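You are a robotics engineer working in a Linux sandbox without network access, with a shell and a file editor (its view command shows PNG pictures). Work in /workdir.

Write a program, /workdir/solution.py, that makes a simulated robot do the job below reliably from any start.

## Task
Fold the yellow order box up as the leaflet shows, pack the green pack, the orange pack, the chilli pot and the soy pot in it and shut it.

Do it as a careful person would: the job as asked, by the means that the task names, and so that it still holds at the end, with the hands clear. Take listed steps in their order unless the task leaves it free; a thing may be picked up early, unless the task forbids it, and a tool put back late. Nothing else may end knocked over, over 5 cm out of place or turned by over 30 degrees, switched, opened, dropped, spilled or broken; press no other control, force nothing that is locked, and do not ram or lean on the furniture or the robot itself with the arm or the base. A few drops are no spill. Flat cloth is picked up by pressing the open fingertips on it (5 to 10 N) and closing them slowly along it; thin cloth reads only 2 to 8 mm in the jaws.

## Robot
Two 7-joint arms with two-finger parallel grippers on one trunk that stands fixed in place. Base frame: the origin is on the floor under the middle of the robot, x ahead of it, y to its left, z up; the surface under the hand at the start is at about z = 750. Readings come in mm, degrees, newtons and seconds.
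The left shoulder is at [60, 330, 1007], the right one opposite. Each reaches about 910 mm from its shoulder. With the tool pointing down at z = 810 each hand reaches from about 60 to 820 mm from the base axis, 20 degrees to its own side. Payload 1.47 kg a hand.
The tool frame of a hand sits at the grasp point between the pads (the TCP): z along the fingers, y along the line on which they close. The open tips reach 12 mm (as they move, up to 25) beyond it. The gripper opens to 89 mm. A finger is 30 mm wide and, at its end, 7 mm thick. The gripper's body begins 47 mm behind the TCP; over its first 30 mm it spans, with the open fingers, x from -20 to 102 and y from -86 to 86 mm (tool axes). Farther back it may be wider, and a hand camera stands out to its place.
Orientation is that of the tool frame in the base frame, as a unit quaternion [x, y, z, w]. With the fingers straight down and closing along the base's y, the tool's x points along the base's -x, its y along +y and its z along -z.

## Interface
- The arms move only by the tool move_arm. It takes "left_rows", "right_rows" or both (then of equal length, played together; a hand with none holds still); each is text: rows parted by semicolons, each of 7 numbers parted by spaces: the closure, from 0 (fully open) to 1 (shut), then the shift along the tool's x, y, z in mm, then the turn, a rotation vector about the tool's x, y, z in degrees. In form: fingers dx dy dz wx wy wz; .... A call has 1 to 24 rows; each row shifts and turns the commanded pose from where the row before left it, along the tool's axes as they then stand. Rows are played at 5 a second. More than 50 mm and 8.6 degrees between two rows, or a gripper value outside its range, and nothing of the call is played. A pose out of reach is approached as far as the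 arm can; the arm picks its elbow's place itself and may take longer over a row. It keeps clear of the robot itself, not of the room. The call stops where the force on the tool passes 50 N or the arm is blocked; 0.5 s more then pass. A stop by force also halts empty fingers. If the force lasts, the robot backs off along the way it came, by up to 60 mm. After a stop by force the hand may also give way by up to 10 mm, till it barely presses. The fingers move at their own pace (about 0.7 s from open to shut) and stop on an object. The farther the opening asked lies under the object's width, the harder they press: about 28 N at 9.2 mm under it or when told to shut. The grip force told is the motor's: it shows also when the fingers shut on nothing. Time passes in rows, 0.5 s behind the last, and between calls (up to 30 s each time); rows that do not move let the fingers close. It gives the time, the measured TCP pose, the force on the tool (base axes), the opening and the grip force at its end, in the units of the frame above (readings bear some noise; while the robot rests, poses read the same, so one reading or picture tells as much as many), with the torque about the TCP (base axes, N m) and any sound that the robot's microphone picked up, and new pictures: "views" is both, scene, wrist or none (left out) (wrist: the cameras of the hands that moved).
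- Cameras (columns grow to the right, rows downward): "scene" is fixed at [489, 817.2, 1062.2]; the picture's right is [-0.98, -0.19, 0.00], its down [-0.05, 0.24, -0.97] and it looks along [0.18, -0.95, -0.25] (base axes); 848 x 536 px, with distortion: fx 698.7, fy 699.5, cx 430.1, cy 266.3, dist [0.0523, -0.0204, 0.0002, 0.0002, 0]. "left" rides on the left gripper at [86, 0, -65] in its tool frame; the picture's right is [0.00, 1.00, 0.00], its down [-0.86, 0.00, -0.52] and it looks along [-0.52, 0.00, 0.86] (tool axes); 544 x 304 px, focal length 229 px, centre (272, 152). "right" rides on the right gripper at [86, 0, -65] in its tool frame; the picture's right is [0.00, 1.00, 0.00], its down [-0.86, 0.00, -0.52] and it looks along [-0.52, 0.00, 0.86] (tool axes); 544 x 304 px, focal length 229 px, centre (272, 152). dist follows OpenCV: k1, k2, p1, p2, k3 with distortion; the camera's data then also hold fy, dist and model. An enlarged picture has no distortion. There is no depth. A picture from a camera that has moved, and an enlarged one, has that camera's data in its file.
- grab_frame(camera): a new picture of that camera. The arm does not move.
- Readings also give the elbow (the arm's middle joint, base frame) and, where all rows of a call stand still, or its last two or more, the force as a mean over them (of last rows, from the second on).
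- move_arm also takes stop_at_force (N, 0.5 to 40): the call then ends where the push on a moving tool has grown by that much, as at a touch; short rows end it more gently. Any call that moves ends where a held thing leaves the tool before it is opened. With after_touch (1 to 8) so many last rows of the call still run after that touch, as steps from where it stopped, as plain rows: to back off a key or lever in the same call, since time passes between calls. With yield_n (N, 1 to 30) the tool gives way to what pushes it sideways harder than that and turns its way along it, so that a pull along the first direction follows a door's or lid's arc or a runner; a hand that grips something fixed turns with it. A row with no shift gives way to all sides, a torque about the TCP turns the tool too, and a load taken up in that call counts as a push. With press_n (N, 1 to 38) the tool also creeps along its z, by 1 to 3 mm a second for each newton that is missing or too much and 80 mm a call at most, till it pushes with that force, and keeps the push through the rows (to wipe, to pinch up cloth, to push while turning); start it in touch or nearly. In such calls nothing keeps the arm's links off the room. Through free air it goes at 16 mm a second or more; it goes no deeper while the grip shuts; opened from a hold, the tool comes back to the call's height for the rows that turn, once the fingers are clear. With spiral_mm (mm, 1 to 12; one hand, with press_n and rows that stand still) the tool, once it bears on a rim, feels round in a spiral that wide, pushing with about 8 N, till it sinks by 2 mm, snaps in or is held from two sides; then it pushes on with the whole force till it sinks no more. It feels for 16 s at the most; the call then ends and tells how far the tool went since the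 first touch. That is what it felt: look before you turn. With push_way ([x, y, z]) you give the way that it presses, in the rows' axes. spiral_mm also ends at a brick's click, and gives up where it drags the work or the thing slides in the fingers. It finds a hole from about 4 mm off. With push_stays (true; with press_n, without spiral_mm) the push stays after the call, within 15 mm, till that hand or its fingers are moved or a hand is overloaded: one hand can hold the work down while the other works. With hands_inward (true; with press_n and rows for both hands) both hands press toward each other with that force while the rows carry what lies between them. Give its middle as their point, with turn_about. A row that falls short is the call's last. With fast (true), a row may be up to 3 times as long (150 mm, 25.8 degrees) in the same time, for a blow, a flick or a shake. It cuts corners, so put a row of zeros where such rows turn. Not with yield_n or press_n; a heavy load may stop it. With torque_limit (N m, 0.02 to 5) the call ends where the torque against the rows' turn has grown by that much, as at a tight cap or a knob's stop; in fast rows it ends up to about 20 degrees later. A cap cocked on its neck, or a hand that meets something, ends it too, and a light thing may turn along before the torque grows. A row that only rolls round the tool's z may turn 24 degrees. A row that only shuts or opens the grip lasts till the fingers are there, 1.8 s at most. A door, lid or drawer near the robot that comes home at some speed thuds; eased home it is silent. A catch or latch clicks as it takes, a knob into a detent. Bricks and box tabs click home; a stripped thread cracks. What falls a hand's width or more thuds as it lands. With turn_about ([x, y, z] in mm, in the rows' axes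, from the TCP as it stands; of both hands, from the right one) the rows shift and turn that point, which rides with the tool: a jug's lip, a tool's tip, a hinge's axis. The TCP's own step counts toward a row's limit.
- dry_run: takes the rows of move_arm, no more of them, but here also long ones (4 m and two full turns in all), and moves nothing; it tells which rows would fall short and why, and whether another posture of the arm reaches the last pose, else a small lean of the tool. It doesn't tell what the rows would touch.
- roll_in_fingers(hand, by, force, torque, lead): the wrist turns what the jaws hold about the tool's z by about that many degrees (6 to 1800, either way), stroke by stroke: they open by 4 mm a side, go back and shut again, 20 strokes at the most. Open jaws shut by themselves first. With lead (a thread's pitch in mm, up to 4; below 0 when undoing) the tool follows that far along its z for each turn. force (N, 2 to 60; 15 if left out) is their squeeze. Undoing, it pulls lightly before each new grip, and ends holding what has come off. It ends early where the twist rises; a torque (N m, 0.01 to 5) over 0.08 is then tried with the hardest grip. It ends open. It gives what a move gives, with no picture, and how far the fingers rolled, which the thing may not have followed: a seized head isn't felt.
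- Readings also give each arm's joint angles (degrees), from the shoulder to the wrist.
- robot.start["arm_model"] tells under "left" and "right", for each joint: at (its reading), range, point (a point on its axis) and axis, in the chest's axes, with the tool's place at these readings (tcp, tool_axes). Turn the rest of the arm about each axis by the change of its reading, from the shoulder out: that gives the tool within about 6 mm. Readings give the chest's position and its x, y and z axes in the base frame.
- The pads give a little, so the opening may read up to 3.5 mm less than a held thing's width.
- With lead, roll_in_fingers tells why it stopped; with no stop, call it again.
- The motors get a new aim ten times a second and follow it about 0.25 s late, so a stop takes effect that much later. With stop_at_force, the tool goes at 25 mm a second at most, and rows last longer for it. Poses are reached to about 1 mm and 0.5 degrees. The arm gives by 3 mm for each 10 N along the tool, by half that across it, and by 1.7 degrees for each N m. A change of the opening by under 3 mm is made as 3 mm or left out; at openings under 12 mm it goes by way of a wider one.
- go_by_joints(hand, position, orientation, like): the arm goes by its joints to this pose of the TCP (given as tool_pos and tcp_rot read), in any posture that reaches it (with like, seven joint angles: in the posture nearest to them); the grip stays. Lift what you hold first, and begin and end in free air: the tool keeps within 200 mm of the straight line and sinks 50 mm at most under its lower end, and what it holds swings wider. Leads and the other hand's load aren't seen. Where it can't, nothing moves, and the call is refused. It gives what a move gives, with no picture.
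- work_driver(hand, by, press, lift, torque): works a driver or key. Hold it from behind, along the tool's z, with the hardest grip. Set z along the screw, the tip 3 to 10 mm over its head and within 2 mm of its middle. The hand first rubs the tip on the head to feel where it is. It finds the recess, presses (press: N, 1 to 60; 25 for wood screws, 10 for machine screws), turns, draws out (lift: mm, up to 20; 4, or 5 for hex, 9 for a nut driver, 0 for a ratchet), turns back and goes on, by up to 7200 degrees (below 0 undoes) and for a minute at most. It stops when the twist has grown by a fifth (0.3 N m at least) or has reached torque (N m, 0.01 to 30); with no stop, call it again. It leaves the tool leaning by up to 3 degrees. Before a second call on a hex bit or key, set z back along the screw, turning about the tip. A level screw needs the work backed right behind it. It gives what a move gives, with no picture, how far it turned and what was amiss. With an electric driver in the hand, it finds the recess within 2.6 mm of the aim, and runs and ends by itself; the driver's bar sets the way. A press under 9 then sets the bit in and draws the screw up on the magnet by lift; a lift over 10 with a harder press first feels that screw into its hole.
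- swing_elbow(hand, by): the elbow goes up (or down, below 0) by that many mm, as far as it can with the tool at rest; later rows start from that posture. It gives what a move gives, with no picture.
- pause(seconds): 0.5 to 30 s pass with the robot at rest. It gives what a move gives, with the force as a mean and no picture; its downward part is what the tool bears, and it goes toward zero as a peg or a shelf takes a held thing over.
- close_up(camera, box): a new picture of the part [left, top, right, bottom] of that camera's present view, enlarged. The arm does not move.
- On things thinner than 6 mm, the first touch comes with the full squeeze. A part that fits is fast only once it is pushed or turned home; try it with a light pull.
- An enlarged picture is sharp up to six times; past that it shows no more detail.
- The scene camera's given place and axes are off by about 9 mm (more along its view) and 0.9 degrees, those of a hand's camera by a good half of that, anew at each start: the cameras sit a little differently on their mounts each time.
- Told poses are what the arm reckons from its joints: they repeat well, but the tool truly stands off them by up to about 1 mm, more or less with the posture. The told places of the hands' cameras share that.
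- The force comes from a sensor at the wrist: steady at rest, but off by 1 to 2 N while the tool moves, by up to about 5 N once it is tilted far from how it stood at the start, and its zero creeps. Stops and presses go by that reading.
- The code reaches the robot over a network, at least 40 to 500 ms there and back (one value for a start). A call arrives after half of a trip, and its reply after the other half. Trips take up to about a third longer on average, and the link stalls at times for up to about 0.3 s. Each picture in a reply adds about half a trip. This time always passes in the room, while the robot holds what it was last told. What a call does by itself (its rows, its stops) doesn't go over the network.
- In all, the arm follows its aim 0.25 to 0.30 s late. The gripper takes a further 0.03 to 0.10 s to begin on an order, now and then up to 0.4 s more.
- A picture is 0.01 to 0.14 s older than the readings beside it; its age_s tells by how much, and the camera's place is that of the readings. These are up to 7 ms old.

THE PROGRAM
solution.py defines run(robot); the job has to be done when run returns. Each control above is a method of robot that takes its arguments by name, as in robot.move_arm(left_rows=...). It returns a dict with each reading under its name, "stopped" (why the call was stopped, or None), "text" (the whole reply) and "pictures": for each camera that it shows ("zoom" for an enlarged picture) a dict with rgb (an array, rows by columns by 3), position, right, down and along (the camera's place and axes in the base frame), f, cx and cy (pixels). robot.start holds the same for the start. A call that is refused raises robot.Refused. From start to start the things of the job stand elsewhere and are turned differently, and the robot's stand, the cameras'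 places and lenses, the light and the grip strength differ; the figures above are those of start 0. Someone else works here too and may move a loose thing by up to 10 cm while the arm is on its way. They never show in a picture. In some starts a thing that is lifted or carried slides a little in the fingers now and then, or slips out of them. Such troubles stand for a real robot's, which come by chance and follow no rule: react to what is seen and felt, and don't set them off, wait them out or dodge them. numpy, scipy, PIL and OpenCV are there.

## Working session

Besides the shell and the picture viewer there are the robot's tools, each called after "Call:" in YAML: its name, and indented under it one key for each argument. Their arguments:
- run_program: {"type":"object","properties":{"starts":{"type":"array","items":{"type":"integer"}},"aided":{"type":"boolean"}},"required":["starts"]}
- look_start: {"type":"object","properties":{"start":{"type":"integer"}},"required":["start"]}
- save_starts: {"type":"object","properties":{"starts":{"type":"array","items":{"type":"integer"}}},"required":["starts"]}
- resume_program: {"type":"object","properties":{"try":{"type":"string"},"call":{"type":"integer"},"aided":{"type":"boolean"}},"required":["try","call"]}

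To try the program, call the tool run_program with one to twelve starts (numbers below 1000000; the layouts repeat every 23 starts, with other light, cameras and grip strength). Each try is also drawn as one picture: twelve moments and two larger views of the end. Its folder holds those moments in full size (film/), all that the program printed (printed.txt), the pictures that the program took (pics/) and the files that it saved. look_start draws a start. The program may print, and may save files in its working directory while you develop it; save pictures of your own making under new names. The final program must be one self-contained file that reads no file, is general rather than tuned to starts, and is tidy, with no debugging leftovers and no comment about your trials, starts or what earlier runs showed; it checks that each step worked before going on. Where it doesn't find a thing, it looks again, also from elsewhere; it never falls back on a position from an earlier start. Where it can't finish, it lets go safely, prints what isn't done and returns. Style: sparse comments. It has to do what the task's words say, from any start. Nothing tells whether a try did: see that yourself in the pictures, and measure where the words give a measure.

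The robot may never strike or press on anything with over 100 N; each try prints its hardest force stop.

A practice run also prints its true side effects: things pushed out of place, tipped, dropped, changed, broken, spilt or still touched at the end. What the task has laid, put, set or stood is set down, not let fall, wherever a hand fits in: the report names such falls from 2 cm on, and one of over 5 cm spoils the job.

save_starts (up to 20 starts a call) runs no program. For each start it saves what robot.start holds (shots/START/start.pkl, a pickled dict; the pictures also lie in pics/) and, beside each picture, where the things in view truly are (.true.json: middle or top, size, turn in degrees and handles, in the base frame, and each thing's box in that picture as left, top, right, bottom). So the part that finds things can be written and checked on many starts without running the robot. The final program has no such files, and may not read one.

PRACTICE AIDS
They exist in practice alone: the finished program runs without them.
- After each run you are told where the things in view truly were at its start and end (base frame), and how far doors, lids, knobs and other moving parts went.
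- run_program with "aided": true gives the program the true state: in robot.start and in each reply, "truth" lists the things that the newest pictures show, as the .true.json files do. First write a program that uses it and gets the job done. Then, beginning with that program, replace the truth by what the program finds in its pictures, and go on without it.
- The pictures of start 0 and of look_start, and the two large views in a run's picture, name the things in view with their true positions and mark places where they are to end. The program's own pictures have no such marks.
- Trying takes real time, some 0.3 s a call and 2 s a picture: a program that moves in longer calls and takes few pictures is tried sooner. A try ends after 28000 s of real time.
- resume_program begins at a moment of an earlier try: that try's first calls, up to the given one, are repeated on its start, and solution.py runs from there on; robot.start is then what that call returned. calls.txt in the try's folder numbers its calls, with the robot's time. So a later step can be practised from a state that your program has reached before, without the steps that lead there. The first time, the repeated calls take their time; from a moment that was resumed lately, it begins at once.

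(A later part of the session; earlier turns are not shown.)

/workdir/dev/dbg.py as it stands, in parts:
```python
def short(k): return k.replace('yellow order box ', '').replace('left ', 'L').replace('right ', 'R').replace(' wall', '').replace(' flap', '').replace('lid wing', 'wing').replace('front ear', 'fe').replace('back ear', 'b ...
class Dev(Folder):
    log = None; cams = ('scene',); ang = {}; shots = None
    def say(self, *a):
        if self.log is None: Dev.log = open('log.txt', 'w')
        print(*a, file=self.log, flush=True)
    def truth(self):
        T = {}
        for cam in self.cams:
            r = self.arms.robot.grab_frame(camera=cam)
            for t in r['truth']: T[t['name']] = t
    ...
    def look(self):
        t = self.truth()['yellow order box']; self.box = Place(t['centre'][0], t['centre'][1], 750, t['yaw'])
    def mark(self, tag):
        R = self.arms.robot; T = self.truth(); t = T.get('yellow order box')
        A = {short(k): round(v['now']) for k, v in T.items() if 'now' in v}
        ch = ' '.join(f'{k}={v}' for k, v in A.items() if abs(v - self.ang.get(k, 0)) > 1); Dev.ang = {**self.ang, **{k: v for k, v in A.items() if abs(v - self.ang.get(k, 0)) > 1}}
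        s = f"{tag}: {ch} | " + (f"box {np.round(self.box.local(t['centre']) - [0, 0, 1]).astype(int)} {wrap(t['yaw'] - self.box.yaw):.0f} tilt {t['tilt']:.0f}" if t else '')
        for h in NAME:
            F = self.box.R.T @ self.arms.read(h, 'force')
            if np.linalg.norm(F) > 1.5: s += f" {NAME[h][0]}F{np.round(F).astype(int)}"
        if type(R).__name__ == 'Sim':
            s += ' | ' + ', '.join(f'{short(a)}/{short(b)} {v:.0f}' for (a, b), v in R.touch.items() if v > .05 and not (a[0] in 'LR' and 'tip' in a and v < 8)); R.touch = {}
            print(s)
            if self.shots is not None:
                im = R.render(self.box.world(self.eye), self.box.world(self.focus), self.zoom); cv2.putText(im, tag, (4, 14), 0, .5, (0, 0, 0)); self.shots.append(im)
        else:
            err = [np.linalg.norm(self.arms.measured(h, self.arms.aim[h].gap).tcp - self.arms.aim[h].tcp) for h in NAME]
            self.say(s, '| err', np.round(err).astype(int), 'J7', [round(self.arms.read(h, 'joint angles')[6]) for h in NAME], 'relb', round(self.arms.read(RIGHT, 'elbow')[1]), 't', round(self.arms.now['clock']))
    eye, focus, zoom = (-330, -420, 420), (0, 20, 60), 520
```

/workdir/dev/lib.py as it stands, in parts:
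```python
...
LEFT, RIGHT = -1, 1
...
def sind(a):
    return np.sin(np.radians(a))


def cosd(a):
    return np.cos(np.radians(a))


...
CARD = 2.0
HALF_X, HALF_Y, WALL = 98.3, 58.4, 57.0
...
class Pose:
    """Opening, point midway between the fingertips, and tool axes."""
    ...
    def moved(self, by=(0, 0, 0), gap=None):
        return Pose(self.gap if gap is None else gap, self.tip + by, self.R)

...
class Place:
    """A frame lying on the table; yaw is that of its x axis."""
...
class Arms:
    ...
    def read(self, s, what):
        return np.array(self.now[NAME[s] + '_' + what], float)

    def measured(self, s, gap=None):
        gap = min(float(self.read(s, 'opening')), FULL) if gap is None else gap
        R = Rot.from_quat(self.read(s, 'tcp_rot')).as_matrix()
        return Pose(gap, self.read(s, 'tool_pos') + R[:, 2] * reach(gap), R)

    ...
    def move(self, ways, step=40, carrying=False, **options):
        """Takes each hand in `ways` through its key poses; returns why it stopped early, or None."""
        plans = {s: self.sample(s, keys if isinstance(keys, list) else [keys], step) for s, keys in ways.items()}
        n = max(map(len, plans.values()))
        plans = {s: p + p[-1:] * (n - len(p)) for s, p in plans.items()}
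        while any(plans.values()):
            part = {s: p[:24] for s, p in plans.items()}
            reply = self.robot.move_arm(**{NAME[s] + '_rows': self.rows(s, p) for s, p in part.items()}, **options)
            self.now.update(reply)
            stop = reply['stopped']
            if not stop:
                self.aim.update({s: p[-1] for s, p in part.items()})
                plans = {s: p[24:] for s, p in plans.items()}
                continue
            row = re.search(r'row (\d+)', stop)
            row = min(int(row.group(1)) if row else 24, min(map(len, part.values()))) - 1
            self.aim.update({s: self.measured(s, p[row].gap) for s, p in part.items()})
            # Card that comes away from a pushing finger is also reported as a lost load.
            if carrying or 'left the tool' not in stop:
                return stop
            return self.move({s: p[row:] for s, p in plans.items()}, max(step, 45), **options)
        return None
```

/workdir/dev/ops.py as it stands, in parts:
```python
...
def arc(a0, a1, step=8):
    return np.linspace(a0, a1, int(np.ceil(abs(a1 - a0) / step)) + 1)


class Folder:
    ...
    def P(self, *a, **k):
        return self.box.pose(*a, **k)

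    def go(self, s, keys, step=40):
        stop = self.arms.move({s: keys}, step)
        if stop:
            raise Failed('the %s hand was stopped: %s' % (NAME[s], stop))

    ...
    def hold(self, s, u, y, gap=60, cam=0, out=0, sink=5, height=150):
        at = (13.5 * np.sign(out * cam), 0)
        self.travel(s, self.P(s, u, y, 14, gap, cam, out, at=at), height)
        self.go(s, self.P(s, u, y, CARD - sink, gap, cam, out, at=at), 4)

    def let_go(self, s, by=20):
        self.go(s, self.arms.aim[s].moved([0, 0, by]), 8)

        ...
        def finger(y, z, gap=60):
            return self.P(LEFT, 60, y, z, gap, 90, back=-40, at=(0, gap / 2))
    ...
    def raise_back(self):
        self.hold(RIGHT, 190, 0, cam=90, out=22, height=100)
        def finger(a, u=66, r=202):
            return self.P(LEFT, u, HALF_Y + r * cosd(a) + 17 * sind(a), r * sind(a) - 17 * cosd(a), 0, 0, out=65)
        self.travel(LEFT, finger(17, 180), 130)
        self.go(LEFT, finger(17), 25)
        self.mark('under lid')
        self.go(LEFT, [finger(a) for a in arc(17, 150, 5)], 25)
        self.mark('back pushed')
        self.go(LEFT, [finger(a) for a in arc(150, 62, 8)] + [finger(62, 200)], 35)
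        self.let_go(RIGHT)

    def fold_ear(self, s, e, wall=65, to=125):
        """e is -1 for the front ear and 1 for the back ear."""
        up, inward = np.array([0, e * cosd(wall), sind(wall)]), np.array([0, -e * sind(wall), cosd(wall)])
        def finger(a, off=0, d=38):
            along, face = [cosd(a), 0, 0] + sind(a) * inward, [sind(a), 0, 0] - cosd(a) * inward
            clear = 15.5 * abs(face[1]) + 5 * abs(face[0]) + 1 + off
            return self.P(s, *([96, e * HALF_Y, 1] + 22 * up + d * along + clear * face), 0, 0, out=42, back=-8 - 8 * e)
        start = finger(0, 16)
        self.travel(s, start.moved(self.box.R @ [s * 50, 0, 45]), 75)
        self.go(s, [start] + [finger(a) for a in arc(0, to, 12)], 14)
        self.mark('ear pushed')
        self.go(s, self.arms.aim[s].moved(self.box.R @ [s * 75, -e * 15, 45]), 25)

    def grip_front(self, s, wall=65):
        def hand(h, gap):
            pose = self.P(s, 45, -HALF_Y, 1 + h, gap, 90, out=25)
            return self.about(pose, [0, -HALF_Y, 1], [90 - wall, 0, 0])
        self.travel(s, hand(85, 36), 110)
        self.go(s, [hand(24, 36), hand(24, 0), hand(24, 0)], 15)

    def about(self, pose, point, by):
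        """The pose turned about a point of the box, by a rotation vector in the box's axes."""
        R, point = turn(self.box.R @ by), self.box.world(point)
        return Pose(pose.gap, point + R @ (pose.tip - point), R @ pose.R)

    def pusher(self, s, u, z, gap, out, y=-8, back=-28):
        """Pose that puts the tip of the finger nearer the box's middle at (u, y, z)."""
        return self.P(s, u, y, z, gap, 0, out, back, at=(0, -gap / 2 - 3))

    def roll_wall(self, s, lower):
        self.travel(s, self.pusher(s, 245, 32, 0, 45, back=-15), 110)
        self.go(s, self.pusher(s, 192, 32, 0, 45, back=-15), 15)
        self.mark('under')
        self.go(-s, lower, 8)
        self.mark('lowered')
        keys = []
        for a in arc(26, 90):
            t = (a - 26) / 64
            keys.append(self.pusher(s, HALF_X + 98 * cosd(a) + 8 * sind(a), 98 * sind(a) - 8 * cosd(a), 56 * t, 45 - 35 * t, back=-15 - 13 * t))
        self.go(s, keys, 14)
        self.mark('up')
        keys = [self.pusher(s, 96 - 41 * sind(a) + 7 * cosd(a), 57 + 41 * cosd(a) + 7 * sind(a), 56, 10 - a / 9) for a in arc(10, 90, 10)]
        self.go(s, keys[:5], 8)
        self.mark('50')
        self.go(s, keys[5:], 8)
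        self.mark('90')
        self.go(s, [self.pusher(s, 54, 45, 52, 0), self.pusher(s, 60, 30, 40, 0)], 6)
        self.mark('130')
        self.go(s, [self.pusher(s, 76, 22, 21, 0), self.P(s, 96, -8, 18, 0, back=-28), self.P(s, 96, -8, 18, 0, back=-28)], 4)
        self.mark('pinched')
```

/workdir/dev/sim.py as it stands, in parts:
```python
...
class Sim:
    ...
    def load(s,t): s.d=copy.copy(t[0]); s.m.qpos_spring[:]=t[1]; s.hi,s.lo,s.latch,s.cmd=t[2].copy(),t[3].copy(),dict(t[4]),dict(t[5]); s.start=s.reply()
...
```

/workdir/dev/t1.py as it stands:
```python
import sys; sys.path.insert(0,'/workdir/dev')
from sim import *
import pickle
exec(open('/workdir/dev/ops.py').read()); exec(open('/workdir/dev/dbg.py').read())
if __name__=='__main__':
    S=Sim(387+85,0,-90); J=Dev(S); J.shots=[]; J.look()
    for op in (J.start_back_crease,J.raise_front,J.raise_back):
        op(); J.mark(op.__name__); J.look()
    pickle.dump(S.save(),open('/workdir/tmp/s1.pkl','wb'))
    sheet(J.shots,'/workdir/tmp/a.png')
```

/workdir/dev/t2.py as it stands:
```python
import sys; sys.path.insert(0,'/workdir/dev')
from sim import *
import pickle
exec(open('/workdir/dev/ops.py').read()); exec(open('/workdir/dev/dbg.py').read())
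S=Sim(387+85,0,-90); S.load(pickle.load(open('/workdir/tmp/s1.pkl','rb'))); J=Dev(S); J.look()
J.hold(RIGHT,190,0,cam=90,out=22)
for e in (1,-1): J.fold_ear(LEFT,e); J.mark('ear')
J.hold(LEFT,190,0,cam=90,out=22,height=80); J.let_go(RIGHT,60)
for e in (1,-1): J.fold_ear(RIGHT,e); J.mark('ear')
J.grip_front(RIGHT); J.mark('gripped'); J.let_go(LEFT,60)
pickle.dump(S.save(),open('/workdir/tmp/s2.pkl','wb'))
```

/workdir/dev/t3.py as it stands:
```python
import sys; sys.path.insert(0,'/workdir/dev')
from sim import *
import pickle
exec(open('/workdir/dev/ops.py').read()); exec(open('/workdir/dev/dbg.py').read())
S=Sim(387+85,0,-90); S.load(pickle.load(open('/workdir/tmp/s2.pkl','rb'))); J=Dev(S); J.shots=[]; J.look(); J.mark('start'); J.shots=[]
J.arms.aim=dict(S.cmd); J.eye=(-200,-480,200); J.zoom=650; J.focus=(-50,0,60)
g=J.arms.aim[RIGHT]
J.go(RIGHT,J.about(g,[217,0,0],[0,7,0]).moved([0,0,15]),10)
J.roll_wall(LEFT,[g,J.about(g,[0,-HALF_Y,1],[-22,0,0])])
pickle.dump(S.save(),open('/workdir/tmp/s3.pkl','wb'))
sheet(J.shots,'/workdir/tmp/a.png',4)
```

View /workdir/tmp/a.png

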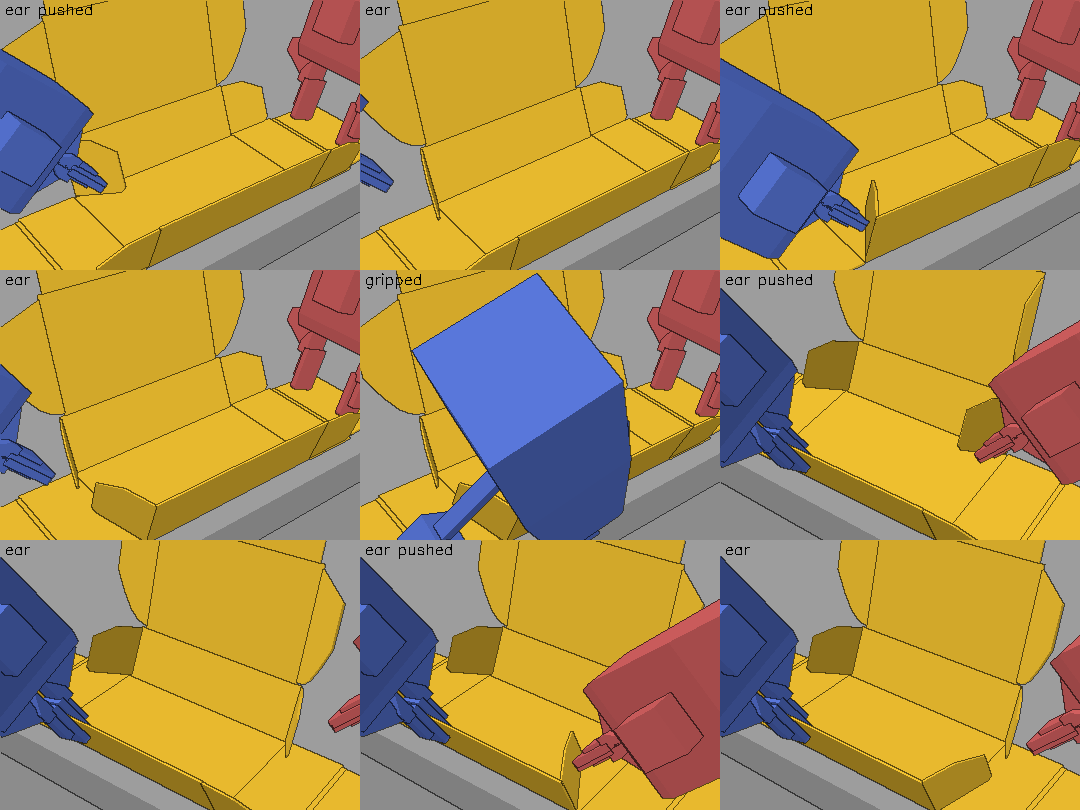

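```bash
cd /workdir && python3 - <<'EOF'
s=open('dev/ops.py').read()
s=s.replace("def roll_wall(self, s, lower):","def roll_wall(self, s, lower, upright=None):").replace("        self.mark('up')\n","        self.mark('up')\n        if upright: self.go(-s, upright, 8)\n").replace("to=125","to=150")
open('dev/ops.py','w').write(s)
s=open('dev/t3.py').read()
s=s.replace("J.roll_wall(LEFT,[g,J.about(g,[0,-HALF_Y,1],[-22,0,0])])","try: J.roll_wall(LEFT,[g],[J.about(g,[0,-HALF_Y,1],[-22,0,0])])\nexcept Failed as e: J.mark(str(e))")
open('dev/t3.py','w').write(s)
EOF
python3 dev/t2.py | cut -c1-200; python3 dev/t3.py | sed 's/R tip[ab].front [0-9]*,*//g'
```

```text
ear pushed: front=71 back=61 lid=8 Lbe=131 Lwing=17 | box [2 2 4] -1 tilt 2 lF[-6  1  2] rF[ 5 -1 15] | R tipa/Rinner 9, R tipb/Rinner 8, Rfe/Router 1, Rbe/Router 5, L cam/Lwing 8
ear: back=68 Lbe=70 Lwing=6 | box [1 2 0] -1 tilt 0 rF[ 2  0 15] | L cam/Lwing 4, Rbe/Router 3, R tipa/Rinner 8
ear pushed: front=62 Lfe=148 | box [0 3 1] -1 tilt 1 rF[ 1  0 15] | R tipa/Rinner 8, Rbe/Router 1, Rfe/Router 1
ear: front=72 Lfe=78 | box [0 3 0] -1 tilt 0 rF[ 1  0 15] | 
ear pushed: back=66 Louter=3 Rbe=138 Rwing=4 | box [0 3 6] -1 tilt 3 lF[-4 -1 15] rF[7 1 4] | R tipb/Rinner 8, L tipa/Linner 9, L tipb/Linner 8, R cam/Rwing 8
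ear: back=68 Louter=0 Rbe=73 Rwing=0 | box [0 3 0] -1 tilt 0 lF[-2 -1 14] | R cam/Rwing 2, L tipa/Linner 8
ear pushed: front=63 Louter=2 Rfe=147 | box [0 4 3] -1 tilt 2 lF[-1  0 15] | L tipa/Linner 8
ear: front=72 Louter=0 Rfe=78 | box [0 4 0] -1 tilt 0 lF[-1  0 14] | L tipa/Linner 9
gripped: front=65 | box [0 2 0] -1 tilt 0 lF[ 1 -2 14] rF[-1  2  5] | L tipa/Linner 13, R tipb/front 36, R tipa/front 36
start: front=65 back=67 lid=8 Lfe=78 Lbe=70 Lwing=6 Rfe=78 Rbe=73 | box [0 0 0] 0 tilt 0 rF[0 1 6] | 
under: front=55 back=65 Louter=3 Ltop=2 Linner=2 | box [ 0 -1 29] -1 tilt 12 |   L thicka/Linner 1
lowered: front=65 back=68 Louter=18 Ltop=9 Linner=8 | box [-2  0  0] -0 tilt 0 rF[1 1 6] |   L thicka/Linner 1
up: back=66 Lfe=87 Lbe=87 Louter=84 | box [-2  0  0] -0 tilt 0 rF[1 1 5] |   L thicka/Linner 2, Lbe/Louter 0, Lfe/Louter 0
50: front=87 back=68 Lfe=90 Lbe=96 Louter=90 Ltop=32 Linner=25 | box [-2 -1  0] -0 tilt 0 lF[-1 -1  2] rF[1 1 5] |   Lfe/Louter 2, Lbe/Louter 0, L thicka/Linner 1, Lbe/Ltop 3, Lbe/Linner 5
90: Lfe=96 Lbe=94 Ltop=16 Linner=76 | box [-1 -1  0] -0 tilt 0 lF[-6 -1 11] rF[4 0 4] |   Lfe/Louter 8, Lbe/Linner 106, L tipa/Linner 12, front/Louter 4
the left hand was stopped: force: Lfe=90 Lbe=90 Ltop=8 Linner=100 | box [-3 -1  0] 1 tilt 0 lF[ 3 -4 31] rF[-2  1  3] | front/Louter 14,   Lfe/Louter 10, Lbe/Linner 662, L tipa/Linner 38, Lbe/Ltop 440, Lbe/Louter 7
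```

```bash
cd /workdir && python3 - <<'EOF'
s=open('dev/ops.py').read()
a=s.index("            clear = 15.5 * abs(face[1])"); b=s.index("        start = finger(0, 16)")
s=s[:a]+"            return self.touching(s, [96, e * HALF_Y, 1] + 22 * up + d * along, face, off, cam=-90, out=42, back=-8 - 8 * e)\n"+s[b:]
s=s.replace("    def fold_ear(",'''    def touching(self, s, point, face, off=0, **stance):
        """Pose with the shut fingertips against a panel, given a point in it and its normal."""
        pose = self.P(s, *point, **stance)
        n = self.box.R @ (face * [s, 1, 1])
        return pose.moved(n * (np.abs(n @ pose.R) @ [14.5, 6.5, 0] + CARD / 2 + off))

    def fold_ear(''')
open('dev/ops.py','w').write(s)
EOF
python3 dev/t2.py | cut -c1-220
```

```text
ear pushed: front=71 back=62 lid=8 Lbe=148 | box [ 0 -2  0] 0 tilt 0 rF[ 0  0 15] | R tipa/Rinner 9, R tipb/Rinner 9, L thicka/Lbe 1, Rfe/Router 1, Rbe/Router 0
ear: back=69 Lbe=78 | box [ 0 -1  0] 0 tilt 0 rF[ 0  0 15] | 
ear pushed: front=64 back=67 Lfe=146 | box [ 0 -1  0] 0 tilt 0 rF[ 1  0 15] | R tipa/Rinner 9, L thickb/Lfe 1, Rbe/Router 1, Rfe/Router 0
ear: front=72 Lfe=77 | box [ 0 -1  0] 0 tilt 0 rF[ 0  0 15] | R tipa/Rinner 8, R tipb/Rinner 8
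ear pushed: back=62 Rbe=147 | box [ 0 -2  0] -0 tilt 0 lF[-1  0 15] | L tipa/Linner 10, L tipb/Linner 9, R thickb/Rbe 1
ear: back=69 Rbe=78 | box [ 0 -2  0] -0 tilt 0 lF[ 0  0 14] | 
ear pushed: front=64 back=67 Rfe=147 | box [ 0 -1  1] 0 tilt 1 lF[-1  0 15] | L tipb/Linner 8, R thicka/Rfe 1
ear: front=72 Rfe=78 | box [ 0 -1  0] 0 tilt 0 lF[-1  0 15] | 
gripped: front=65 | box [0 0 0] 0 tilt 0 lF[ 0  0 14] | L tipa/Linner 9, L tipb/Linner 10, R tipb/front 37, R tipa/front 38
```

```bash
cd /workdir && tail -6 runs/010_start36/calls.txt | cut -c1-200; grep -c grab runs/010_start36/calls.txt; head -3 runs/010_start36/calls.txt | cut -c1-200; python3 -c "
import json
for t in json.load(open('shots/36/pics/000_scene.true.json'))['things'] if isinstance(json.load(open('shots/36/pics/000_scene.true.json')),dict) else json.load(open('shots/36/pics/000_scene.true.json')): print(t)
" | cut -c1-260 | head -9
```

```text
45 83.0 s grab_frame
46 88.4 s move_arm
47 89.8 s move_arm
48 89.9 s grab_frame
49 93.9 s move_arm
50 95.0 s move_arm
13
1 0.1 s grab_frame
2 5.5 s move_arm
3 8.1 s move_arm
{'name': 'yellow order box', 'centre': [567.0, 32.0, 751.0], 'size': [196.0, 117.0, 2.0], 'yaw': -98.0, 'tilt': 0, 'foot_top_z': [750.0, 752.0], 'box': [416, 294, 534, 370]}
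{'name': 'green pack', 'centre': [517.0, 317.0, 764.0], 'size': [50.0, 84.0, 29.0], 'yaw': -77.0, 'tilt': 0, 'foot_top_z': [750.0, 779.0], 'box': [473, 424, 585, 492]}
{'name': 'yellow order box inside', 'top': [571.0, 32.0, 752.0], 'size': [157.0, 91.0], 'yaw': -98.0}
{'name': 'orange pack', 'centre': [537.0, -335.0, 764.0], 'size': [50.0, 84.0, 29.0], 'yaw': -116.0, 'tilt': 0, 'foot_top_z': [750.0, 779.0], 'box': [476, 218, 532, 246]}
{'name': 'chilli pot', 'centre': [674.0, 298.0, 764.0], 'size': [40.0, 40.0, 29.0], 'yaw': -80.0, 'tilt': 0, 'foot_top_z': [750.0, 779.0], 'box': [333, 409, 377, 458]}
{'name': 'soy pot', 'centre': [646.0, -359.0, 764.0], 'size': [40.0, 40.0, 29.0], 'yaw': -61.0, 'tilt': 0, 'foot_top_z': [750.0, 779.0], 'box': [434, 216, 456, 237]}
{'name': 'yellow order box left front ear', 'centre': [501.0, 165.0, 751.0], 'handles': [[507.0, 185.0, 751.0]], 'moves': 'turns', 'axis': [0.99, -0.15, 0.0], 'pivot': [495.0, 140.0, 751.0], 'now': -0.0, 'shut_open': [90.0, 0.0], 'box': [511, 369, 565, 399]}
{'name': 'yellow order box front wall', 'centre': [481.0, 45.0, 751.0], 'moves': 'turns', 'axis': [0.15, 0.99, 0.0], 'pivot': [509.0, 41.0, 751.0], 'now': 0.0, 'shut_open': [90.0, 0.0], 'box': [515, 303, 575, 375]}
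{'name': 'yellow order box left outer wall', 'centre': [586.0, 158.0, 751.0], 'moves': 'turns', 'axis': [0.99, -0.15, 0.0], 'pivot': [582.0, 130.0, 751.0], 'now': -0.0, 'shut_open': [90.0, 0.0], 'box': [401, 357, 516, 396]}
```

```bash
cd /workdir && python3 - <<'EOF'
s=open('dev/dbg.py').read()
s=s.replace("class Dev(Folder):\n","""class Count:
    def __init__(s, r, n): s.r, s.n, s.start = r, n, r.start
    def __getattr__(s, k):
        f = getattr(s.r, k)
        if k == 'Refused': return f
        def g(**a):
            r = f(**a); s.n += 1
            if r.get('stopped'): print('STOP', s.n, r['stopped'][:110], file=Dev.log or sys.stdout, flush=True)
            return r
        return g
import sys, pickle, base64
STATE = None
class Dev(Folder):
    def __init__(self, robot):
        st = pickle.loads(base64.b64decode(STATE)) if STATE else None
        if type(robot).__name__ != 'Sim': robot = Count(robot, st['n'] if st else 0); self.say('from', st and st['n'])
        super().__init__(robot)
        if st:
            self.arms.aim = {h: Pose(*v) for h, v in st['aim'].items()}; self.box = Place(*st['box']); Dev.ang = st['ang']
""")
s=s.replace("            self.say(s, '| err'","""            st = dict(n=R.n, aim={h: (p.gap, p.tip, p.R) for h, p in self.arms.aim.items()}, box=(*self.box.origin, self.box.yaw), ang=Dev.ang)
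            open('states.txt', 'a').write(f"{R.n} {base64.b64encode(pickle.dumps(st)).decode()}\\n")
            self.say(R.n, s, '| err'""")
s=s.replace("cams = ('scene',)","cams = ('left', 'right', 'scene')")
open('dev/dbg.py','w').write(s)
EOF
cat > from <<'EOF'
#!/bin/bash
# ./from RUNNUMBER CALL  -> dev/state.py
cd /workdir; d=$(ls -d runs/$1_*); echo "STATE = '$(grep "^$2 " $d/states.txt | tail -1 | cut -d' ' -f2)'" > dev/state.py; echo $d $(wc -c < dev/state.py)
EOF
chmod +x from
cat > dev/e6.py <<'EOF'


def run(robot):
    J = Dev(robot); J.arms.robot.n = 50; J.look(); A = J.arms
    J.let_go(RIGHT); J.look()
    J.hold(RIGHT, 190, 0, cam=90, out=22, height=30); J.mark('held')
    for e in (1, -1): J.fold_ear(LEFT, e)
    J.hold(LEFT, 190, 0, cam=90, out=22, height=80); J.let_go(RIGHT, 60); J.mark('swapped')
    for e in (1, -1): J.fold_ear(RIGHT, e)
    J.mark('ears'); J.look()
    J.grip_front(RIGHT); J.let_go(LEFT, 60); J.mark('gripped')
    g = A.aim[RIGHT]
    J.go(RIGHT, J.about(g, [217, 0, 0], [0, 7, 0]).moved([0, 0, 15]), 10)
    try: J.roll_wall(LEFT, [g], [J.about(g, [0, -HALF_Y, 1], [-22, 0, 0])])
    except Failed as e: J.mark(str(e))
EOF
./mk dev/lib.py dev/ops.py dev/dbg.py dev/e6.py
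```

```text
(no output)
```

Call:
resume_program:
  try: "010_start36"
  call: 50
  aided: true

```text
start 36: the program ran to its end; ended at 192 s after 89 calls; force stops 0; side effects: order box front is still touched; order box left side is still touched; order box left roll is still touched; order box left inner is still touched; picture: runs/011_start36/film.png
truly, at the start (base frame, mm): yellow order box middle [567.0, 32.0, 751.0], turned -98.0 degrees; green pack middle [517.0, 317.0, 764.0], turned -77.0 degrees; yellow order box inside top [571.0, 32.0, 752.0], turned -98.0 degrees; orange pack middle [537.0, -335.0, 764.0], turned -116.0 degrees; chilli pot middle [674.0, 298.0, 764.0], turned -80.0 degrees; soy pot middle [646.0, -359.0, 764.0], turned -61.0 degrees; yellow order box left front ear middle [501.0, 165.0, 751.0], turned to -0.0 degrees (shut 90.0, open 0.0); yellow order box front wall middle [481.0, 45.0, 751.0], turned to 0.0 degrees (shut 90.0, open 0.0); yellow order box left outer wall middle [586.0, 158.0, 751.0], turned to -0.0 degrees (shut 90.0, open 0.0); yellow order box left wall top middle [590.0, 189.0, 751.0], turned to 0.0 degrees (shut 90.0, open 0.0); yellow order box left inner wall middle [595.0, 219.0, 751.0], turned to 0.0 degrees (shut 90.0, open 0.0); yellow order box right inner wall middle [539.0, -154.0, 751.0], turned to 0.0 degrees (shut 90.0, open 0.0); yellow order box right front ear middle [465.0, -75.0, 751.0], turned to -0.0 degrees (shut 90.0, open 0.0); yellow order box right wall top middle [544.0, -124.0, 751.0], turned to 0.0 degrees (shut 90.0, open 0.0); yellow order box right outer wall middle [548.0, -93.0, 751.0], turned to -0.0 degrees (shut 90.0, open 0.0); yellow order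 box left back ear middle [670.0, 140.0, 751.0], turned to 0.0 degrees (shut 90.0, open 0.0)
truly, at the end (base frame, mm): yellow order box middle [481.0, 19.0, 751.0], turned -98.0 degrees; green pack middle [517.0, 317.0, 764.0], turned -77.0 degrees; yellow order box inside top [485.0, 19.0, 752.0], turned -98.0 degrees; orange pack middle [537.0, -335.0, 764.0], turned -116.0 degrees; chilli pot middle [674.0, 298.0, 764.0], turned -80.0 degrees; yellow order box left wall top middle [495.0, 118.0, 810.0], turned to 9.7 degrees (shut 90.0, open 0.0); yellow order box left inner wall middle [491.0, 90.0, 814.0], turned to 79.1 degrees (shut 90.0, open 0.0); yellow order box left outer wall middle [495.0, 117.0, 780.0], turned to 88.7 degrees (shut 90.0, open 0.0); yellow order box left front ear middle [461.0, 119.0, 779.0], turned to 89.4 degrees (shut 90.0, open 0.0); yellow order box front wall middle [422.0, 28.0, 779.0], turned to 87.0 degrees (shut 90.0, open 0.0); yellow order box left back ear middle [544.0, 103.0, 787.0], turned to 99.7 degrees (shut 90.0, open 0.0); yellow order box right front ear middle [405.0, -93.0, 778.0], turned to -1.0 degrees (shut 90.0, open 0.0); yellow order box right outer wall middle [464.0, -106.0, 751.0], turned to 0.8 degrees (shut 90.0, open 0.0); yellow order box right back ear middle [517.0, -89.0, 787.0], turned to 75.9 degrees (shut 90.0, open 0.0); yellow order box right wall top middle [459.0, -137.0, 752.0], turned to 1.0 degrees (shut 90.0, open 0.0); yellow order box back wall middle [554.0, 9.0, 776.0], turned to 59.3 degrees (shut 90.0, open 0.0)
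truly, parts that move: yellow order box left front ear turns from 90 (shut) to 0 (open) degrees: -0 at the start, -0 to 147.6 on the way, 89.4 at the end; yellow order box front wall turns from 90 (shut) to 0 (open) degrees: 0 at the start, 0 to 129.6 on the way, 87 at the end; yellow order box left outer wall turns from 90 (shut) to 0 (open) degrees: -0 at the start, -0.2 to 91.2 on the way, 88.7 at the end; yellow order box left wall top turns from 90 (shut) to 0 (open) degrees: 0 at the start, -0.1 to 37.6 on the way, 9.7 at the end; yellow order box left inner wall turns from 90 (shut) to 0 (open) degrees: 0 at the start, 0 to 79.1 on the way, 79.1 at the end; yellow order box right inner wall turns from 90 (shut) to 0 (open) degrees: 0 at the start, -0.4 to 0.9 on the way, 0.9 at the end; yellow order box right front ear turns from 90 (shut) to 0 (open) degrees: -0 at the start, -1 to 0.1 on the way, -1 at the end; yellow order box right wall top turns from 90 (shut) to 0 (open) degrees: 0 at the start, -0.4 to 1 on the way, 1 at the end
```

```bash
cd /workdir && ./lg
```

```text
== runs/011_start36 calls 139
from None
62 held: back=65 front=66 | box [0 0 0] 0 tilt 0 rF[ 0 -3 13] | err [0 5] J7 [-35, 51] relb -170 t 100
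67 ear pushed: Lbe=145 back=61 | box [0 0 0] 0 tilt 0 rF[ 0 -3 13] | err [1 5] J7 [-154, 52] relb -170 t 109
73 ear pushed: Lfe=147 front=62 Lbe=74 | box [0 1 0] 0 tilt 0 rF[ 0 -3 13] | err [1 5] J7 [-135, 52] relb -170 t 118
STOP 78 stopped in row 4 (right hand): the held thing left the tool; the commanded pose is now the measured one
82 swapped: Lfe=76 | box [0 1 0] 0 tilt 0 lF[0 0 3] | err [6 0] J7 [62, 60] relb -197 t 132
88 ear pushed: Rbe=146 back=49 | box [-10  -9   0] -4 tilt 0 lF[0 0 3] rF[ 1 -1  0] | err [6 1] J7 [62, -152] relb -205 t 144
94 ear pushed: Rbe=76 front=59 | box [-20  -4   0] -4 tilt 0 lF[-1  1  4] | err [6 2] J7 [62, -137] relb -235 t 152
98 ears:  | box [-20  -4   0] -4 tilt 0 lF[-1  0  4] | err [6 1] J7 [62, -131] relb -306 t 154
108 gripped: front=65 | box [1 1 0] 0 tilt 0 | err [6 1] J7 [70, 105] relb -267 t 168
114 under: Linner=2 Ltop=2 front=52 Louter=5 Router=4 | box [ 1 -1 28] 0 tilt 15 | err [5 1] J7 [-70, 122] relb -300 t 177
118 lowered: Linner=7 front=65 Ltop=8 Louter=22 Router=1 | box [1 1 0] 0 tilt 0 | err [5 1] J7 [-70, 104] relb -267 t 179
122 up: Lfe=87 Louter=85 Lbe=86 | box [1 1 0] 0 tilt 0 | err [4 2] J7 [-13, 104] relb -267 t 182
127 50: Linner=14 Ltop=36 front=87 Lfe=90 Louter=90 Lbe=99 | box [1 2 0] 0 tilt 0 rF[2 0 0] | err [5 1] J7 [49, 109] relb -317 t 185
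131 90: Linner=41 Ltop=38 Lfe=104 Lbe=105 back=57 | box [1 1 0] 0 tilt 0 lF[2 0 8] rF[ 0  1 -3] | err [10  1] J7 [73, 109] relb -317 t 187
135 130: Ltop=34 Linner=46 Lfe=101 Lbe=103 | box [1 1 0] 0 tilt 0 lF[-2  3 10] rF[ 1 -2  0] | err [11  1] J7 [90, 108] relb -318 t 190
139 pinched: Ltop=10 Linner=79 Lfe=89 Lbe=100 back=59 | box [1 0 0] 0 tilt 0 lF[ 7  0 26] rF[ 1 -1 -1] | err [21  1] J7 [93, 109] relb -318 t 192
```

```bash
cd /workdir
python3 - <<'EOF'
s=open('dev/lib.py').read()
old=s[s.index("            self.aim.update({s: self.measured(s, p[row].gap)"):]
new='''            idle = {s: [p] for s, p in self.aim.items() if s not in part}
            self.aim = {s: self.measured(s, part[s][row].gap if s in part else p.gap) for s, p in self.aim.items()}
            # Card that comes away from a pushing finger is also reported as a lost load.
            if carrying or 'left the tool' not in stop:
                return stop
            return self.move({**idle, **{s: p[row:] for s, p in plans.items()}}, max(step, 45), **options)
        return None
'''
s=s.replace(old,new); open('dev/lib.py','w').write(s)
s=open('dev/ops.py').read()
a=s.index("        self.go(LEFT, [finger(a) for a in arc(17, 150, 5)], 25)"); b=s.index("    def touching(")
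s=s[:a]+'''        def presser(a, r, u, out, back):
            return self.touching(LEFT, [u, HALF_Y + r * cosd(a), 1 + r * sind(a)], [0, sind(a), -cosd(a)], out=out, back=back)
        keys = [finger(a) for a in arc(17, 100, 5)]
        keys += [presser(105 + 25 * t, 190 - 142 * t, 66 - 26 * t, 65 - 50 * t, 25 * t) for t in np.linspace(0, 1, 9)]
        self.go(LEFT, keys, 20)
        self.mark('back pushed')
        for a in (140, 148, 154, 158, 162, 166, 170, 174):
            self.go(LEFT, presser(a, 48, 40, 15, 25), 4)
            self.mark(str(a))
            if np.linalg.norm(self.arms.read(LEFT, 'force')) > 28:
                break
        self.go(LEFT, [presser(a, 48, 40, 15, 25) for a in arc(a, 130)] + [presser(a, 50, 40, 15 + (130 - a) * 0.7, 25) for a in arc(120, 72)], 10)
        self.go(LEFT, self.arms.aim[LEFT].moved(self.box.R @ [-90, 40, 60]))

'''+s[b:]
s=s.replace("self.box.R @ (face * [s, 1, 1])","self.box.R @ np.multiply(face, [s, 1, 1])").replace("back=-8 - 8 * e","back=-12 - 12 * e")
open('dev/ops.py','w').write(s)
EOF
python3 dev/t1.py | tail -12 | cut -c1-230
```

```text
raise_front: front=71 Lfe=0 Rfe=0 | box [0 1 0] -1 tilt 0 | floor/Lfe 7, floor/Rfe 7, R tipa/floor 10, R tipb/floor 11, Lfe/Louter 3, Rfe/Router 4
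under lid:  | box [0 0 0] 0 tilt 0 rF[ 0  0 15] | R tipa/Rinner 8
back pushed: back=126 lid=7 | box [ 0 -2  0] 0 tilt 0 lF[0 0 3] rF[ 0  0 15] | R tipa/Rinner 8, R tipb/Rinner 10, L thicka/tuck 0, Rbe/Router 0, Rfe/Router 1
140: back=135 Lbe=-2 Rbe=-2 | box [ 0 -2  0] 1 tilt 0 lF[0 0 4] rF[ 0  0 14] | R tipa/Rinner 8, R tipb/Rinner 10, Lbe/Louter 4, floor/Lbe 9, floor/Rbe 9, Rbe/Router 4
148: back=139 Lbe=-6 Rbe=-5 | box [ 1 -6  0] 2 tilt 0 lF[ 0 -2 11] rF[ 0 -1 14] | floor/Lbe 60, floor/Rbe 60, L tipa/lid 9, Lbe/Louter 9, Rbe/Router 9, R tipa/Rinner 10, R tipb/Rinner 10, L tipa/back 9
154: Lbe=-8 Rbe=-7 | box [  1 -12   0] 3 tilt 0 lF[ 0  0 13] rF[-1  0 14] | floor/Lbe 134, floor/Rbe 134, L tipa/back 16, Lbe/Louter 10, Rbe/Router 11, R tipa/Rinner 18, R tipb/Rinner 15
158:  | box [  2 -17   0] 4 tilt 0 lF[ 0  0 12] rF[-2 -1 15] | floor/Lbe 94, floor/Rbe 94, L tipa/back 13, Lbe/Louter 7, Rbe/Router 7, R tipa/Rinner 11, R tipb/Rinner 13
162: Lbe=-6 | box [  3 -20   0] 5 tilt 0 lF[ 0  0 12] rF[-2 -1 14] | floor/Lbe 69, floor/Rbe 69, L tipa/back 12, Lbe/Louter 7, Rbe/Router 7, R tipa/Rinner 10, R tipb/Rinner 11
166:  | box [  3 -22   0] 5 tilt 0 lF[ 0  0 15] rF[-2  0 14] | floor/Lbe 66, floor/Rbe 66, L tipa/back 12, Lbe/Louter 7, Rbe/Router 7, R tipa/Rinner 16, R tipb/Rinner 10
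170: back=141 | box [  3 -23   0] 5 tilt 0 lF[ 0  0 20] rF[-1  0 15] | floor/Lbe 92, floor/Rbe 93, L tipa/back 15, Lbe/Louter 7, Rbe/Router 8, R tipa/Rinner 14, R tipb/Rinner 16
174: Lbe=-8 | box [  4 -23   0] 6 tilt 0 lF[ 0 -1 25] rF[-1  0 15] | floor/Lbe 121, floor/Rbe 122, L tipa/back 20, Lbe/Louter 8, Rbe/Router 9, R tipa/Rinner 8, R tipb/Rinner 10
raise_back: back=72 lid=5 Lbe=-1 Rbe=-1 | box [  5 -27   0] 6 tilt 0 rF[ 0  0 15] | floor/Lbe 123, floor/Rbe 124, L tipa/back 18, Lbe/Louter 8, Rbe/Router 9, R tipa/Rinner 15, R tipb/Rinner 17, Rfe/Router 0, L box/lid 0, L box/Lwi
```

```bash
cd /workdir && awk '$2>65 && $2<78' runs/010_start36/calls.txt; python3 - <<'EOF'
s=open('dev/ops.py').read()
s=s.replace("""        for a in (140, 148, 154, 158, 162, 166, 170, 174):
            self.go(LEFT, presser(a, 48, 40, 15, 25), 4)
            self.mark(str(a))
""","""        for a, sink in ((140, 0), (148, 2), (153, 4), (157, 6), (160, 8), (162, 10), (163, 12)):
            self.go(LEFT, presser(a, 48, 40, 15, 25).moved([0, 0, -sink]), 4)
            self.mark(str(a))
""").replace("> 28:","> 32:")
open('dev/ops.py','w').write(s)
EOF
cat > dev/e6.py <<'EOF'


def run(robot):
    J = Dev(robot); J.arms.robot.n = 38; J.look(); A = J.arms
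    J.raise_back(); J.mark('back'); J.look()
    for e in (1, -1): J.fold_ear(LEFT, e, 85 if e > 0 else 65, 160)
    J.hold(LEFT, 190, 0, cam=90, out=22, height=80); J.let_go(RIGHT, 60); J.mark('swapped')
    for e in (1, -1): J.fold_ear(RIGHT, e, 85 if e > 0 else 65, 160)
    J.mark('ears'); J.look()
    J.grip_front(RIGHT); J.let_go(LEFT, 60); J.mark('gripped')
    g = A.aim[RIGHT]
    J.go(RIGHT, J.about(g, [217, 0, 0], [0, 7, 0]).moved([0, 0, 15]), 10)
    try: J.roll_wall(LEFT, [g], [J.about(g, [0, -HALF_Y, 1], [-22, 0, 0])])
    except Failed as e: J.mark(str(e))
EOF
./mk dev/lib.py dev/ops.py dev/dbg.py dev/e6.py
```

```text
35 66.5 s move_arm
36 66.6 s grab_frame
37 69.1 s move_arm
38 70.3 s move_arm
39 70.4 s grab_frame
40 70.5 s grab_frame
41 74.7 s move_arm
42 76.3 s move_arm
```

Call:
resume_program:
  try: "010_start36"
  call: 38
  aided: true

```text
start 36: the program ran to its end; ended at 201 s after 129 calls; force stops 0; side effects: order box front is still touched; order box left side is still touched; order box left inner is still touched; picture: runs/012_start36/film.png
truly, at the start (base frame, mm): yellow order box middle [567.0, 32.0, 751.0], turned -98.0 degrees; green pack middle [517.0, 317.0, 764.0], turned -77.0 degrees; yellow order box inside top [571.0, 32.0, 752.0], turned -98.0 degrees; orange pack middle [537.0, -335.0, 764.0], turned -116.0 degrees; chilli pot middle [674.0, 298.0, 764.0], turned -80.0 degrees; soy pot middle [646.0, -359.0, 764.0], turned -61.0 degrees; yellow order box left front ear middle [501.0, 165.0, 751.0], turned to -0.0 degrees (shut 90.0, open 0.0); yellow order box front wall middle [481.0, 45.0, 751.0], turned to 0.0 degrees (shut 90.0, open 0.0); yellow order box left outer wall middle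 [586.0, 158.0, 751.0], turned to -0.0 degrees (shut 90.0, open 0.0); yellow order box left wall top middle [590.0, 189.0, 751.0], turned to 0.0 degrees (shut 90.0, open 0.0); yellow order box left inner wall middle [595.0, 219.0, 751.0], turned to 0.0 degrees (shut 90.0, open 0.0); yellow order box right inner wall middle [539.0, -154.0, 751.0], turned to 0.0 degrees (shut 90.0, open 0.0); yellow order box right front ear middle [465.0, -75.0, 751.0], turned to -0.0 degrees (shut 90.0, open 0.0); yellow order box right wall top middle [544.0, -124.0, 751.0], turned to 0.0 degrees (shut 90.0, open 0.0); yellow order box right outer wall middle [548.0, -93.0, 751.0], turned to -0.0 degrees (shut 90.0, open 0.0); yellow order box left back ear middle [670.0, 140.0, 751.0], turned to 0.0 degrees (shut 90.0, open 0.0)
truly, at the end (base frame, mm): yellow order box middle [488.0, -4.0, 751.0], turned -93.0 degrees; green pack middle [517.0, 317.0, 764.0], turned -77.0 degrees; yellow order box inside top [492.0, -4.0, 752.0], turned -93.0 degrees; orange pack middle [537.0, -335.0, 764.0], turned -116.0 degrees; chilli pot middle [674.0, 298.0, 764.0], turned -80.0 degrees; soy pot middle [646.0, -359.0, 764.0], turned -61.0 degrees; yellow order box left front ear middle [460.0, 94.0, 779.0], turned to 89.7 degrees (shut 90.0, open 0.0); yellow order box left inner wall middle [494.0, 90.0, 782.0], turned to 120.5 degrees (shut 90.0, open 0.0); yellow order box left outer wall middle [494.0, 94.0, 780.0], turned to 90.2 degrees (shut 90.0, open 0.0); yellow order box left wall top middle [494.0, 92.0, 809.0], turned to 58.4 degrees (shut 90.0, open 0.0); yellow order box right front ear middle [449.0, -98.0, 779.0], turned to 88.6 degrees (shut 90.0, open 0.0); yellow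 order box left back ear middle [531.0, 90.0, 782.0], turned to 90.1 degrees (shut 90.0, open 0.0); yellow order box front wall middle [429.0, 0.0, 779.0], turned to 86.9 degrees (shut 90.0, open 0.0); yellow order box right outer wall middle [481.0, -131.0, 751.0], turned to 0.8 degrees (shut 90.0, open 0.0); yellow order box left lid wing middle [571.0, 103.0, 866.0], turned to 0.0 degrees (shut 90.0, open 0.0); yellow order box right wall top middle [480.0, -161.0, 752.0], turned to 0.7 degrees (shut 90.0, open 0.0)
truly, parts that move: yellow order box left front ear turns from 90 (shut) to 0 (open) degrees: -0 at the start, -0 to 151.6 on the way, 89.7 at the end; yellow order box front wall turns from 90 (shut) to 0 (open) degrees: 0 at the start, 0 to 129.6 on the way, 86.9 at the end; yellow order box left outer wall turns from 90 (shut) to 0 (open) degrees: -0 at the start, -4.3 to 90.7 on the way, 90.2 at the end; yellow order box left wall top turns from 90 (shut) to 0 (open) degrees: 0 at the start, -1 to 65.4 on the way, 58.4 at the end; yellow order box left inner wall turns from 90 (shut) to 0 (open) degrees: 0 at the start, -0.7 to 121.2 on the way, 120.5 at the end; yellow order box right inner wall turns from 90 (shut) to 0 (open) degrees: 0 at the start, -0.4 to 0.6 on the way, 0.6 at the end; yellow order box right front ear turns from 90 (shut) to 0 (open) degrees: -0 at the start, -0 to 165.9 on the way, 88.6 at the end; yellow order box right wall top turns from 90 (shut) to 0 (open) degrees: 0 at the start, -0.4 to 0.7 on the way, 0.7 at the end
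```

```bash
cd /workdir && ./lg
```

```text
== runs/012_start36 calls 167
from None
48 under lid:  | box [ 0 -3  0] 0 tilt 0 rF[ 0 -3 14] | err [1 5] J7 [-26, 51] relb -163 t 83
53 back pushed: back=127 lid=2 | box [ 0 -3  0] 0 tilt 0 lF[0 1 2] rF[-1 -3 13] | err [1 5] J7 [4, 51] relb -163 t 90
57 140: back=137 | box [ 0 -3  0] 0 tilt 0 lF[-1  0  1] rF[ 0 -3 14] | err [1 5] J7 [3, 51] relb -163 t 92
61 148: back=144 Rbe=-6 Lbe=-6 | box [ 0 -3  0] 0 tilt 0 lF[-1  1  5] rF[ 0 -3 14] | err [4 5] J7 [3, 51] relb -163 t 94
65 153: back=148 Rbe=-13 Lbe=-13 | box [ 0 -3  0] 0 tilt 0 lF[0 2 7] rF[ 0 -3 14] | err [6 5] J7 [2, 51] relb -163 t 95
69 157: back=152 Rbe=-22 Lbe=-22 | box [ 0 -3  0] 0 tilt 0 lF[-2  0 12] rF[ 0 -3 14] | err [8 5] J7 [3, 51] relb -163 t 96
73 160: back=155 Lbe=-30 Rbe=-30 | box [ 0 -3  0] 0 tilt 0 lF[-2 -1 14] rF[ 0 -3 13] | err [8 5] J7 [2, 51] relb -163 t 97
77 162: Lbe=-38 Rbe=-38 | box [ 0 -3  0] 0 tilt 0 lF[-2 -2 16] rF[ 0 -3 13] | err [10  5] J7 [2, 51] relb -163 t 98
81 163: back=158 Lbe=-47 Rbe=-47 | box [ 0 -3  0] 0 tilt 0 lF[-2 -1 17] rF[ 0 -3 13] | err [11  5] J7 [2, 51] relb -163 t 100
86 back: Rbe=-22 Lbe=-22 | box [ 0 -4  0] 0 tilt 0 rF[ 0 -3 14] | err [1 5] J7 [-15, 51] relb -163 t 106
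94 ear pushed: Lbe=153 back=80 | box [ 6 -1  0] 1 tilt 0 rF[ 4 -2 13] | err [1 6] J7 [-174, 51] relb -163 t 117
100 ear pushed: Lfe=152 front=58 Lbe=79 | box [6 0 0] 0 tilt 0 rF[ 3 -1 12] | err [1 6] J7 [-135, 51] relb -163 t 125
STOP 105 stopped in row 3 (right hand): the held thing left the tool; the commanded pose is now the measured one
109 swapped: Lfe=78 | box [6 0 0] 0 tilt 0 lF[ 1 -2 12] | err [5 2] J7 [64, 59] relb -193 t 139
115 ear pushed: back=70 | box [6 1 1] 0 tilt 1 lF[ 1 -2 12] | err [5 1] J7 [64, -165] relb -190 t 152
121 ear pushed: Rfe=166 front=55 Rbe=-16 | box [3 5 0] 1 tilt 0 lF[-2 -1 11] | err [6 1] J7 [64, -137] relb -227 t 162
125 ears: Rfe=89 | box [3 5 0] 1 tilt 0 lF[-2 -1 11] | err [6 1] J7 [64, -131] relb -307 t 163
STOP 132 stopped in row 3 (left hand): the held thing left the tool; the commanded pose is now the measured one
136 gripped: front=65 | box [0 0 0] 0 tilt 0 | err [1 1] J7 [70, -8] relb -241 t 178
142 under: front=55 Louter=2 Router=2 back=78 | box [ 1 -2 31] 0 tilt 13 lF[-2  0  0] rF[ 2 -1  0] | err [1 1] J7 [-72, -2] relb -284 t 185
146 lowered: Linner=7 front=65 Ltop=8 Louter=20 | box [-1  0  1] 0 tilt 1 | err [0 1] J7 [-72, -8] relb -242 t 187
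150 up: Lfe=88 Louter=86 Lbe=89 | box [0 0 1] 0 tilt 0 | err [1 1] J7 [26, -8] relb -242 t 190
155 50: Linner=13 Ltop=41 front=86 Lfe=95 Louter=91 Lbe=93 | box [0 1 1] 0 tilt 1 rF[ 2 -1  0] | err [1 1] J7 [70, 72] relb -268 t 194
159 90: Ltop=65 Linner=29 Lfe=92 Lbe=97 back=80 | box [0 1 0] 0 tilt 0 lF[ 0 -1  2] | err [1 0] J7 [86, 73] relb -268 t 196
163 130: Linner=86 Ltop=54 Lfe=89 Louter=89 Lbe=90 | box [-1  1  1] 0 tilt 0 | err [0 1] J7 [99, 72] relb -267 t 198
167 pinched: Linner=121 Ltop=58 | box [1 0 0] 0 tilt 0 lF[-1 -1 10] rF[ 3 -1 -1] | err [5 1] J7 [102, 72] relb -268 t 200
```

```bash
cd /workdir && python3 - <<'EOF'
s=open('dev/dbg.py').read()
s=s.replace("            if r.get('stopped'):","""            snd = [l for l in r.get('text', '').split('\\n') if any(w in l.lower() for w in ('click', 'sound', 'thud', 'heard'))]
            if snd: print('SOUND', s.n, snd, [k for k in r if 'left' not in k and 'right' not in k] if not hasattr(Dev, 'k') else '', file=Dev.log, flush=True); Dev.k = 1
            if r.get('stopped'):""")
open('dev/dbg.py','w').write(s)
EOF
cat > dev/e6.py <<'EOF'


def run(robot):
    J = Dev(robot); A = J.arms; s = LEFT
    J.go(s, [J.pusher(s, 76, 30, 21, 0), J.P(s, 96, -8, 30, 9, back=-28)], 4); J.mark('9')
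    J.go(s, [J.P(s, 96, -8, 30, 0, back=-28)] * 3, 4); J.mark('pinched'); J.say(A.read(s, 'opening'))
    for z in (27, 24):
        J.go(s, [J.P(s, 96, -8, z, 0, back=-28)], 2); J.mark('z%d' % z)
    J.go(s, [J.P(s, 96, -8, 24, 30, back=-28)] * 3, 4); J.mark('open')
    robot.close_up(camera='scene', box=[440, 250, 620, 400])
EOF
./from 012 163; ./mk dev/lib.py dev/ops.py dev/dbg.py dev/state.py dev/e6.py
```

```text
runs/012_start36 923
```

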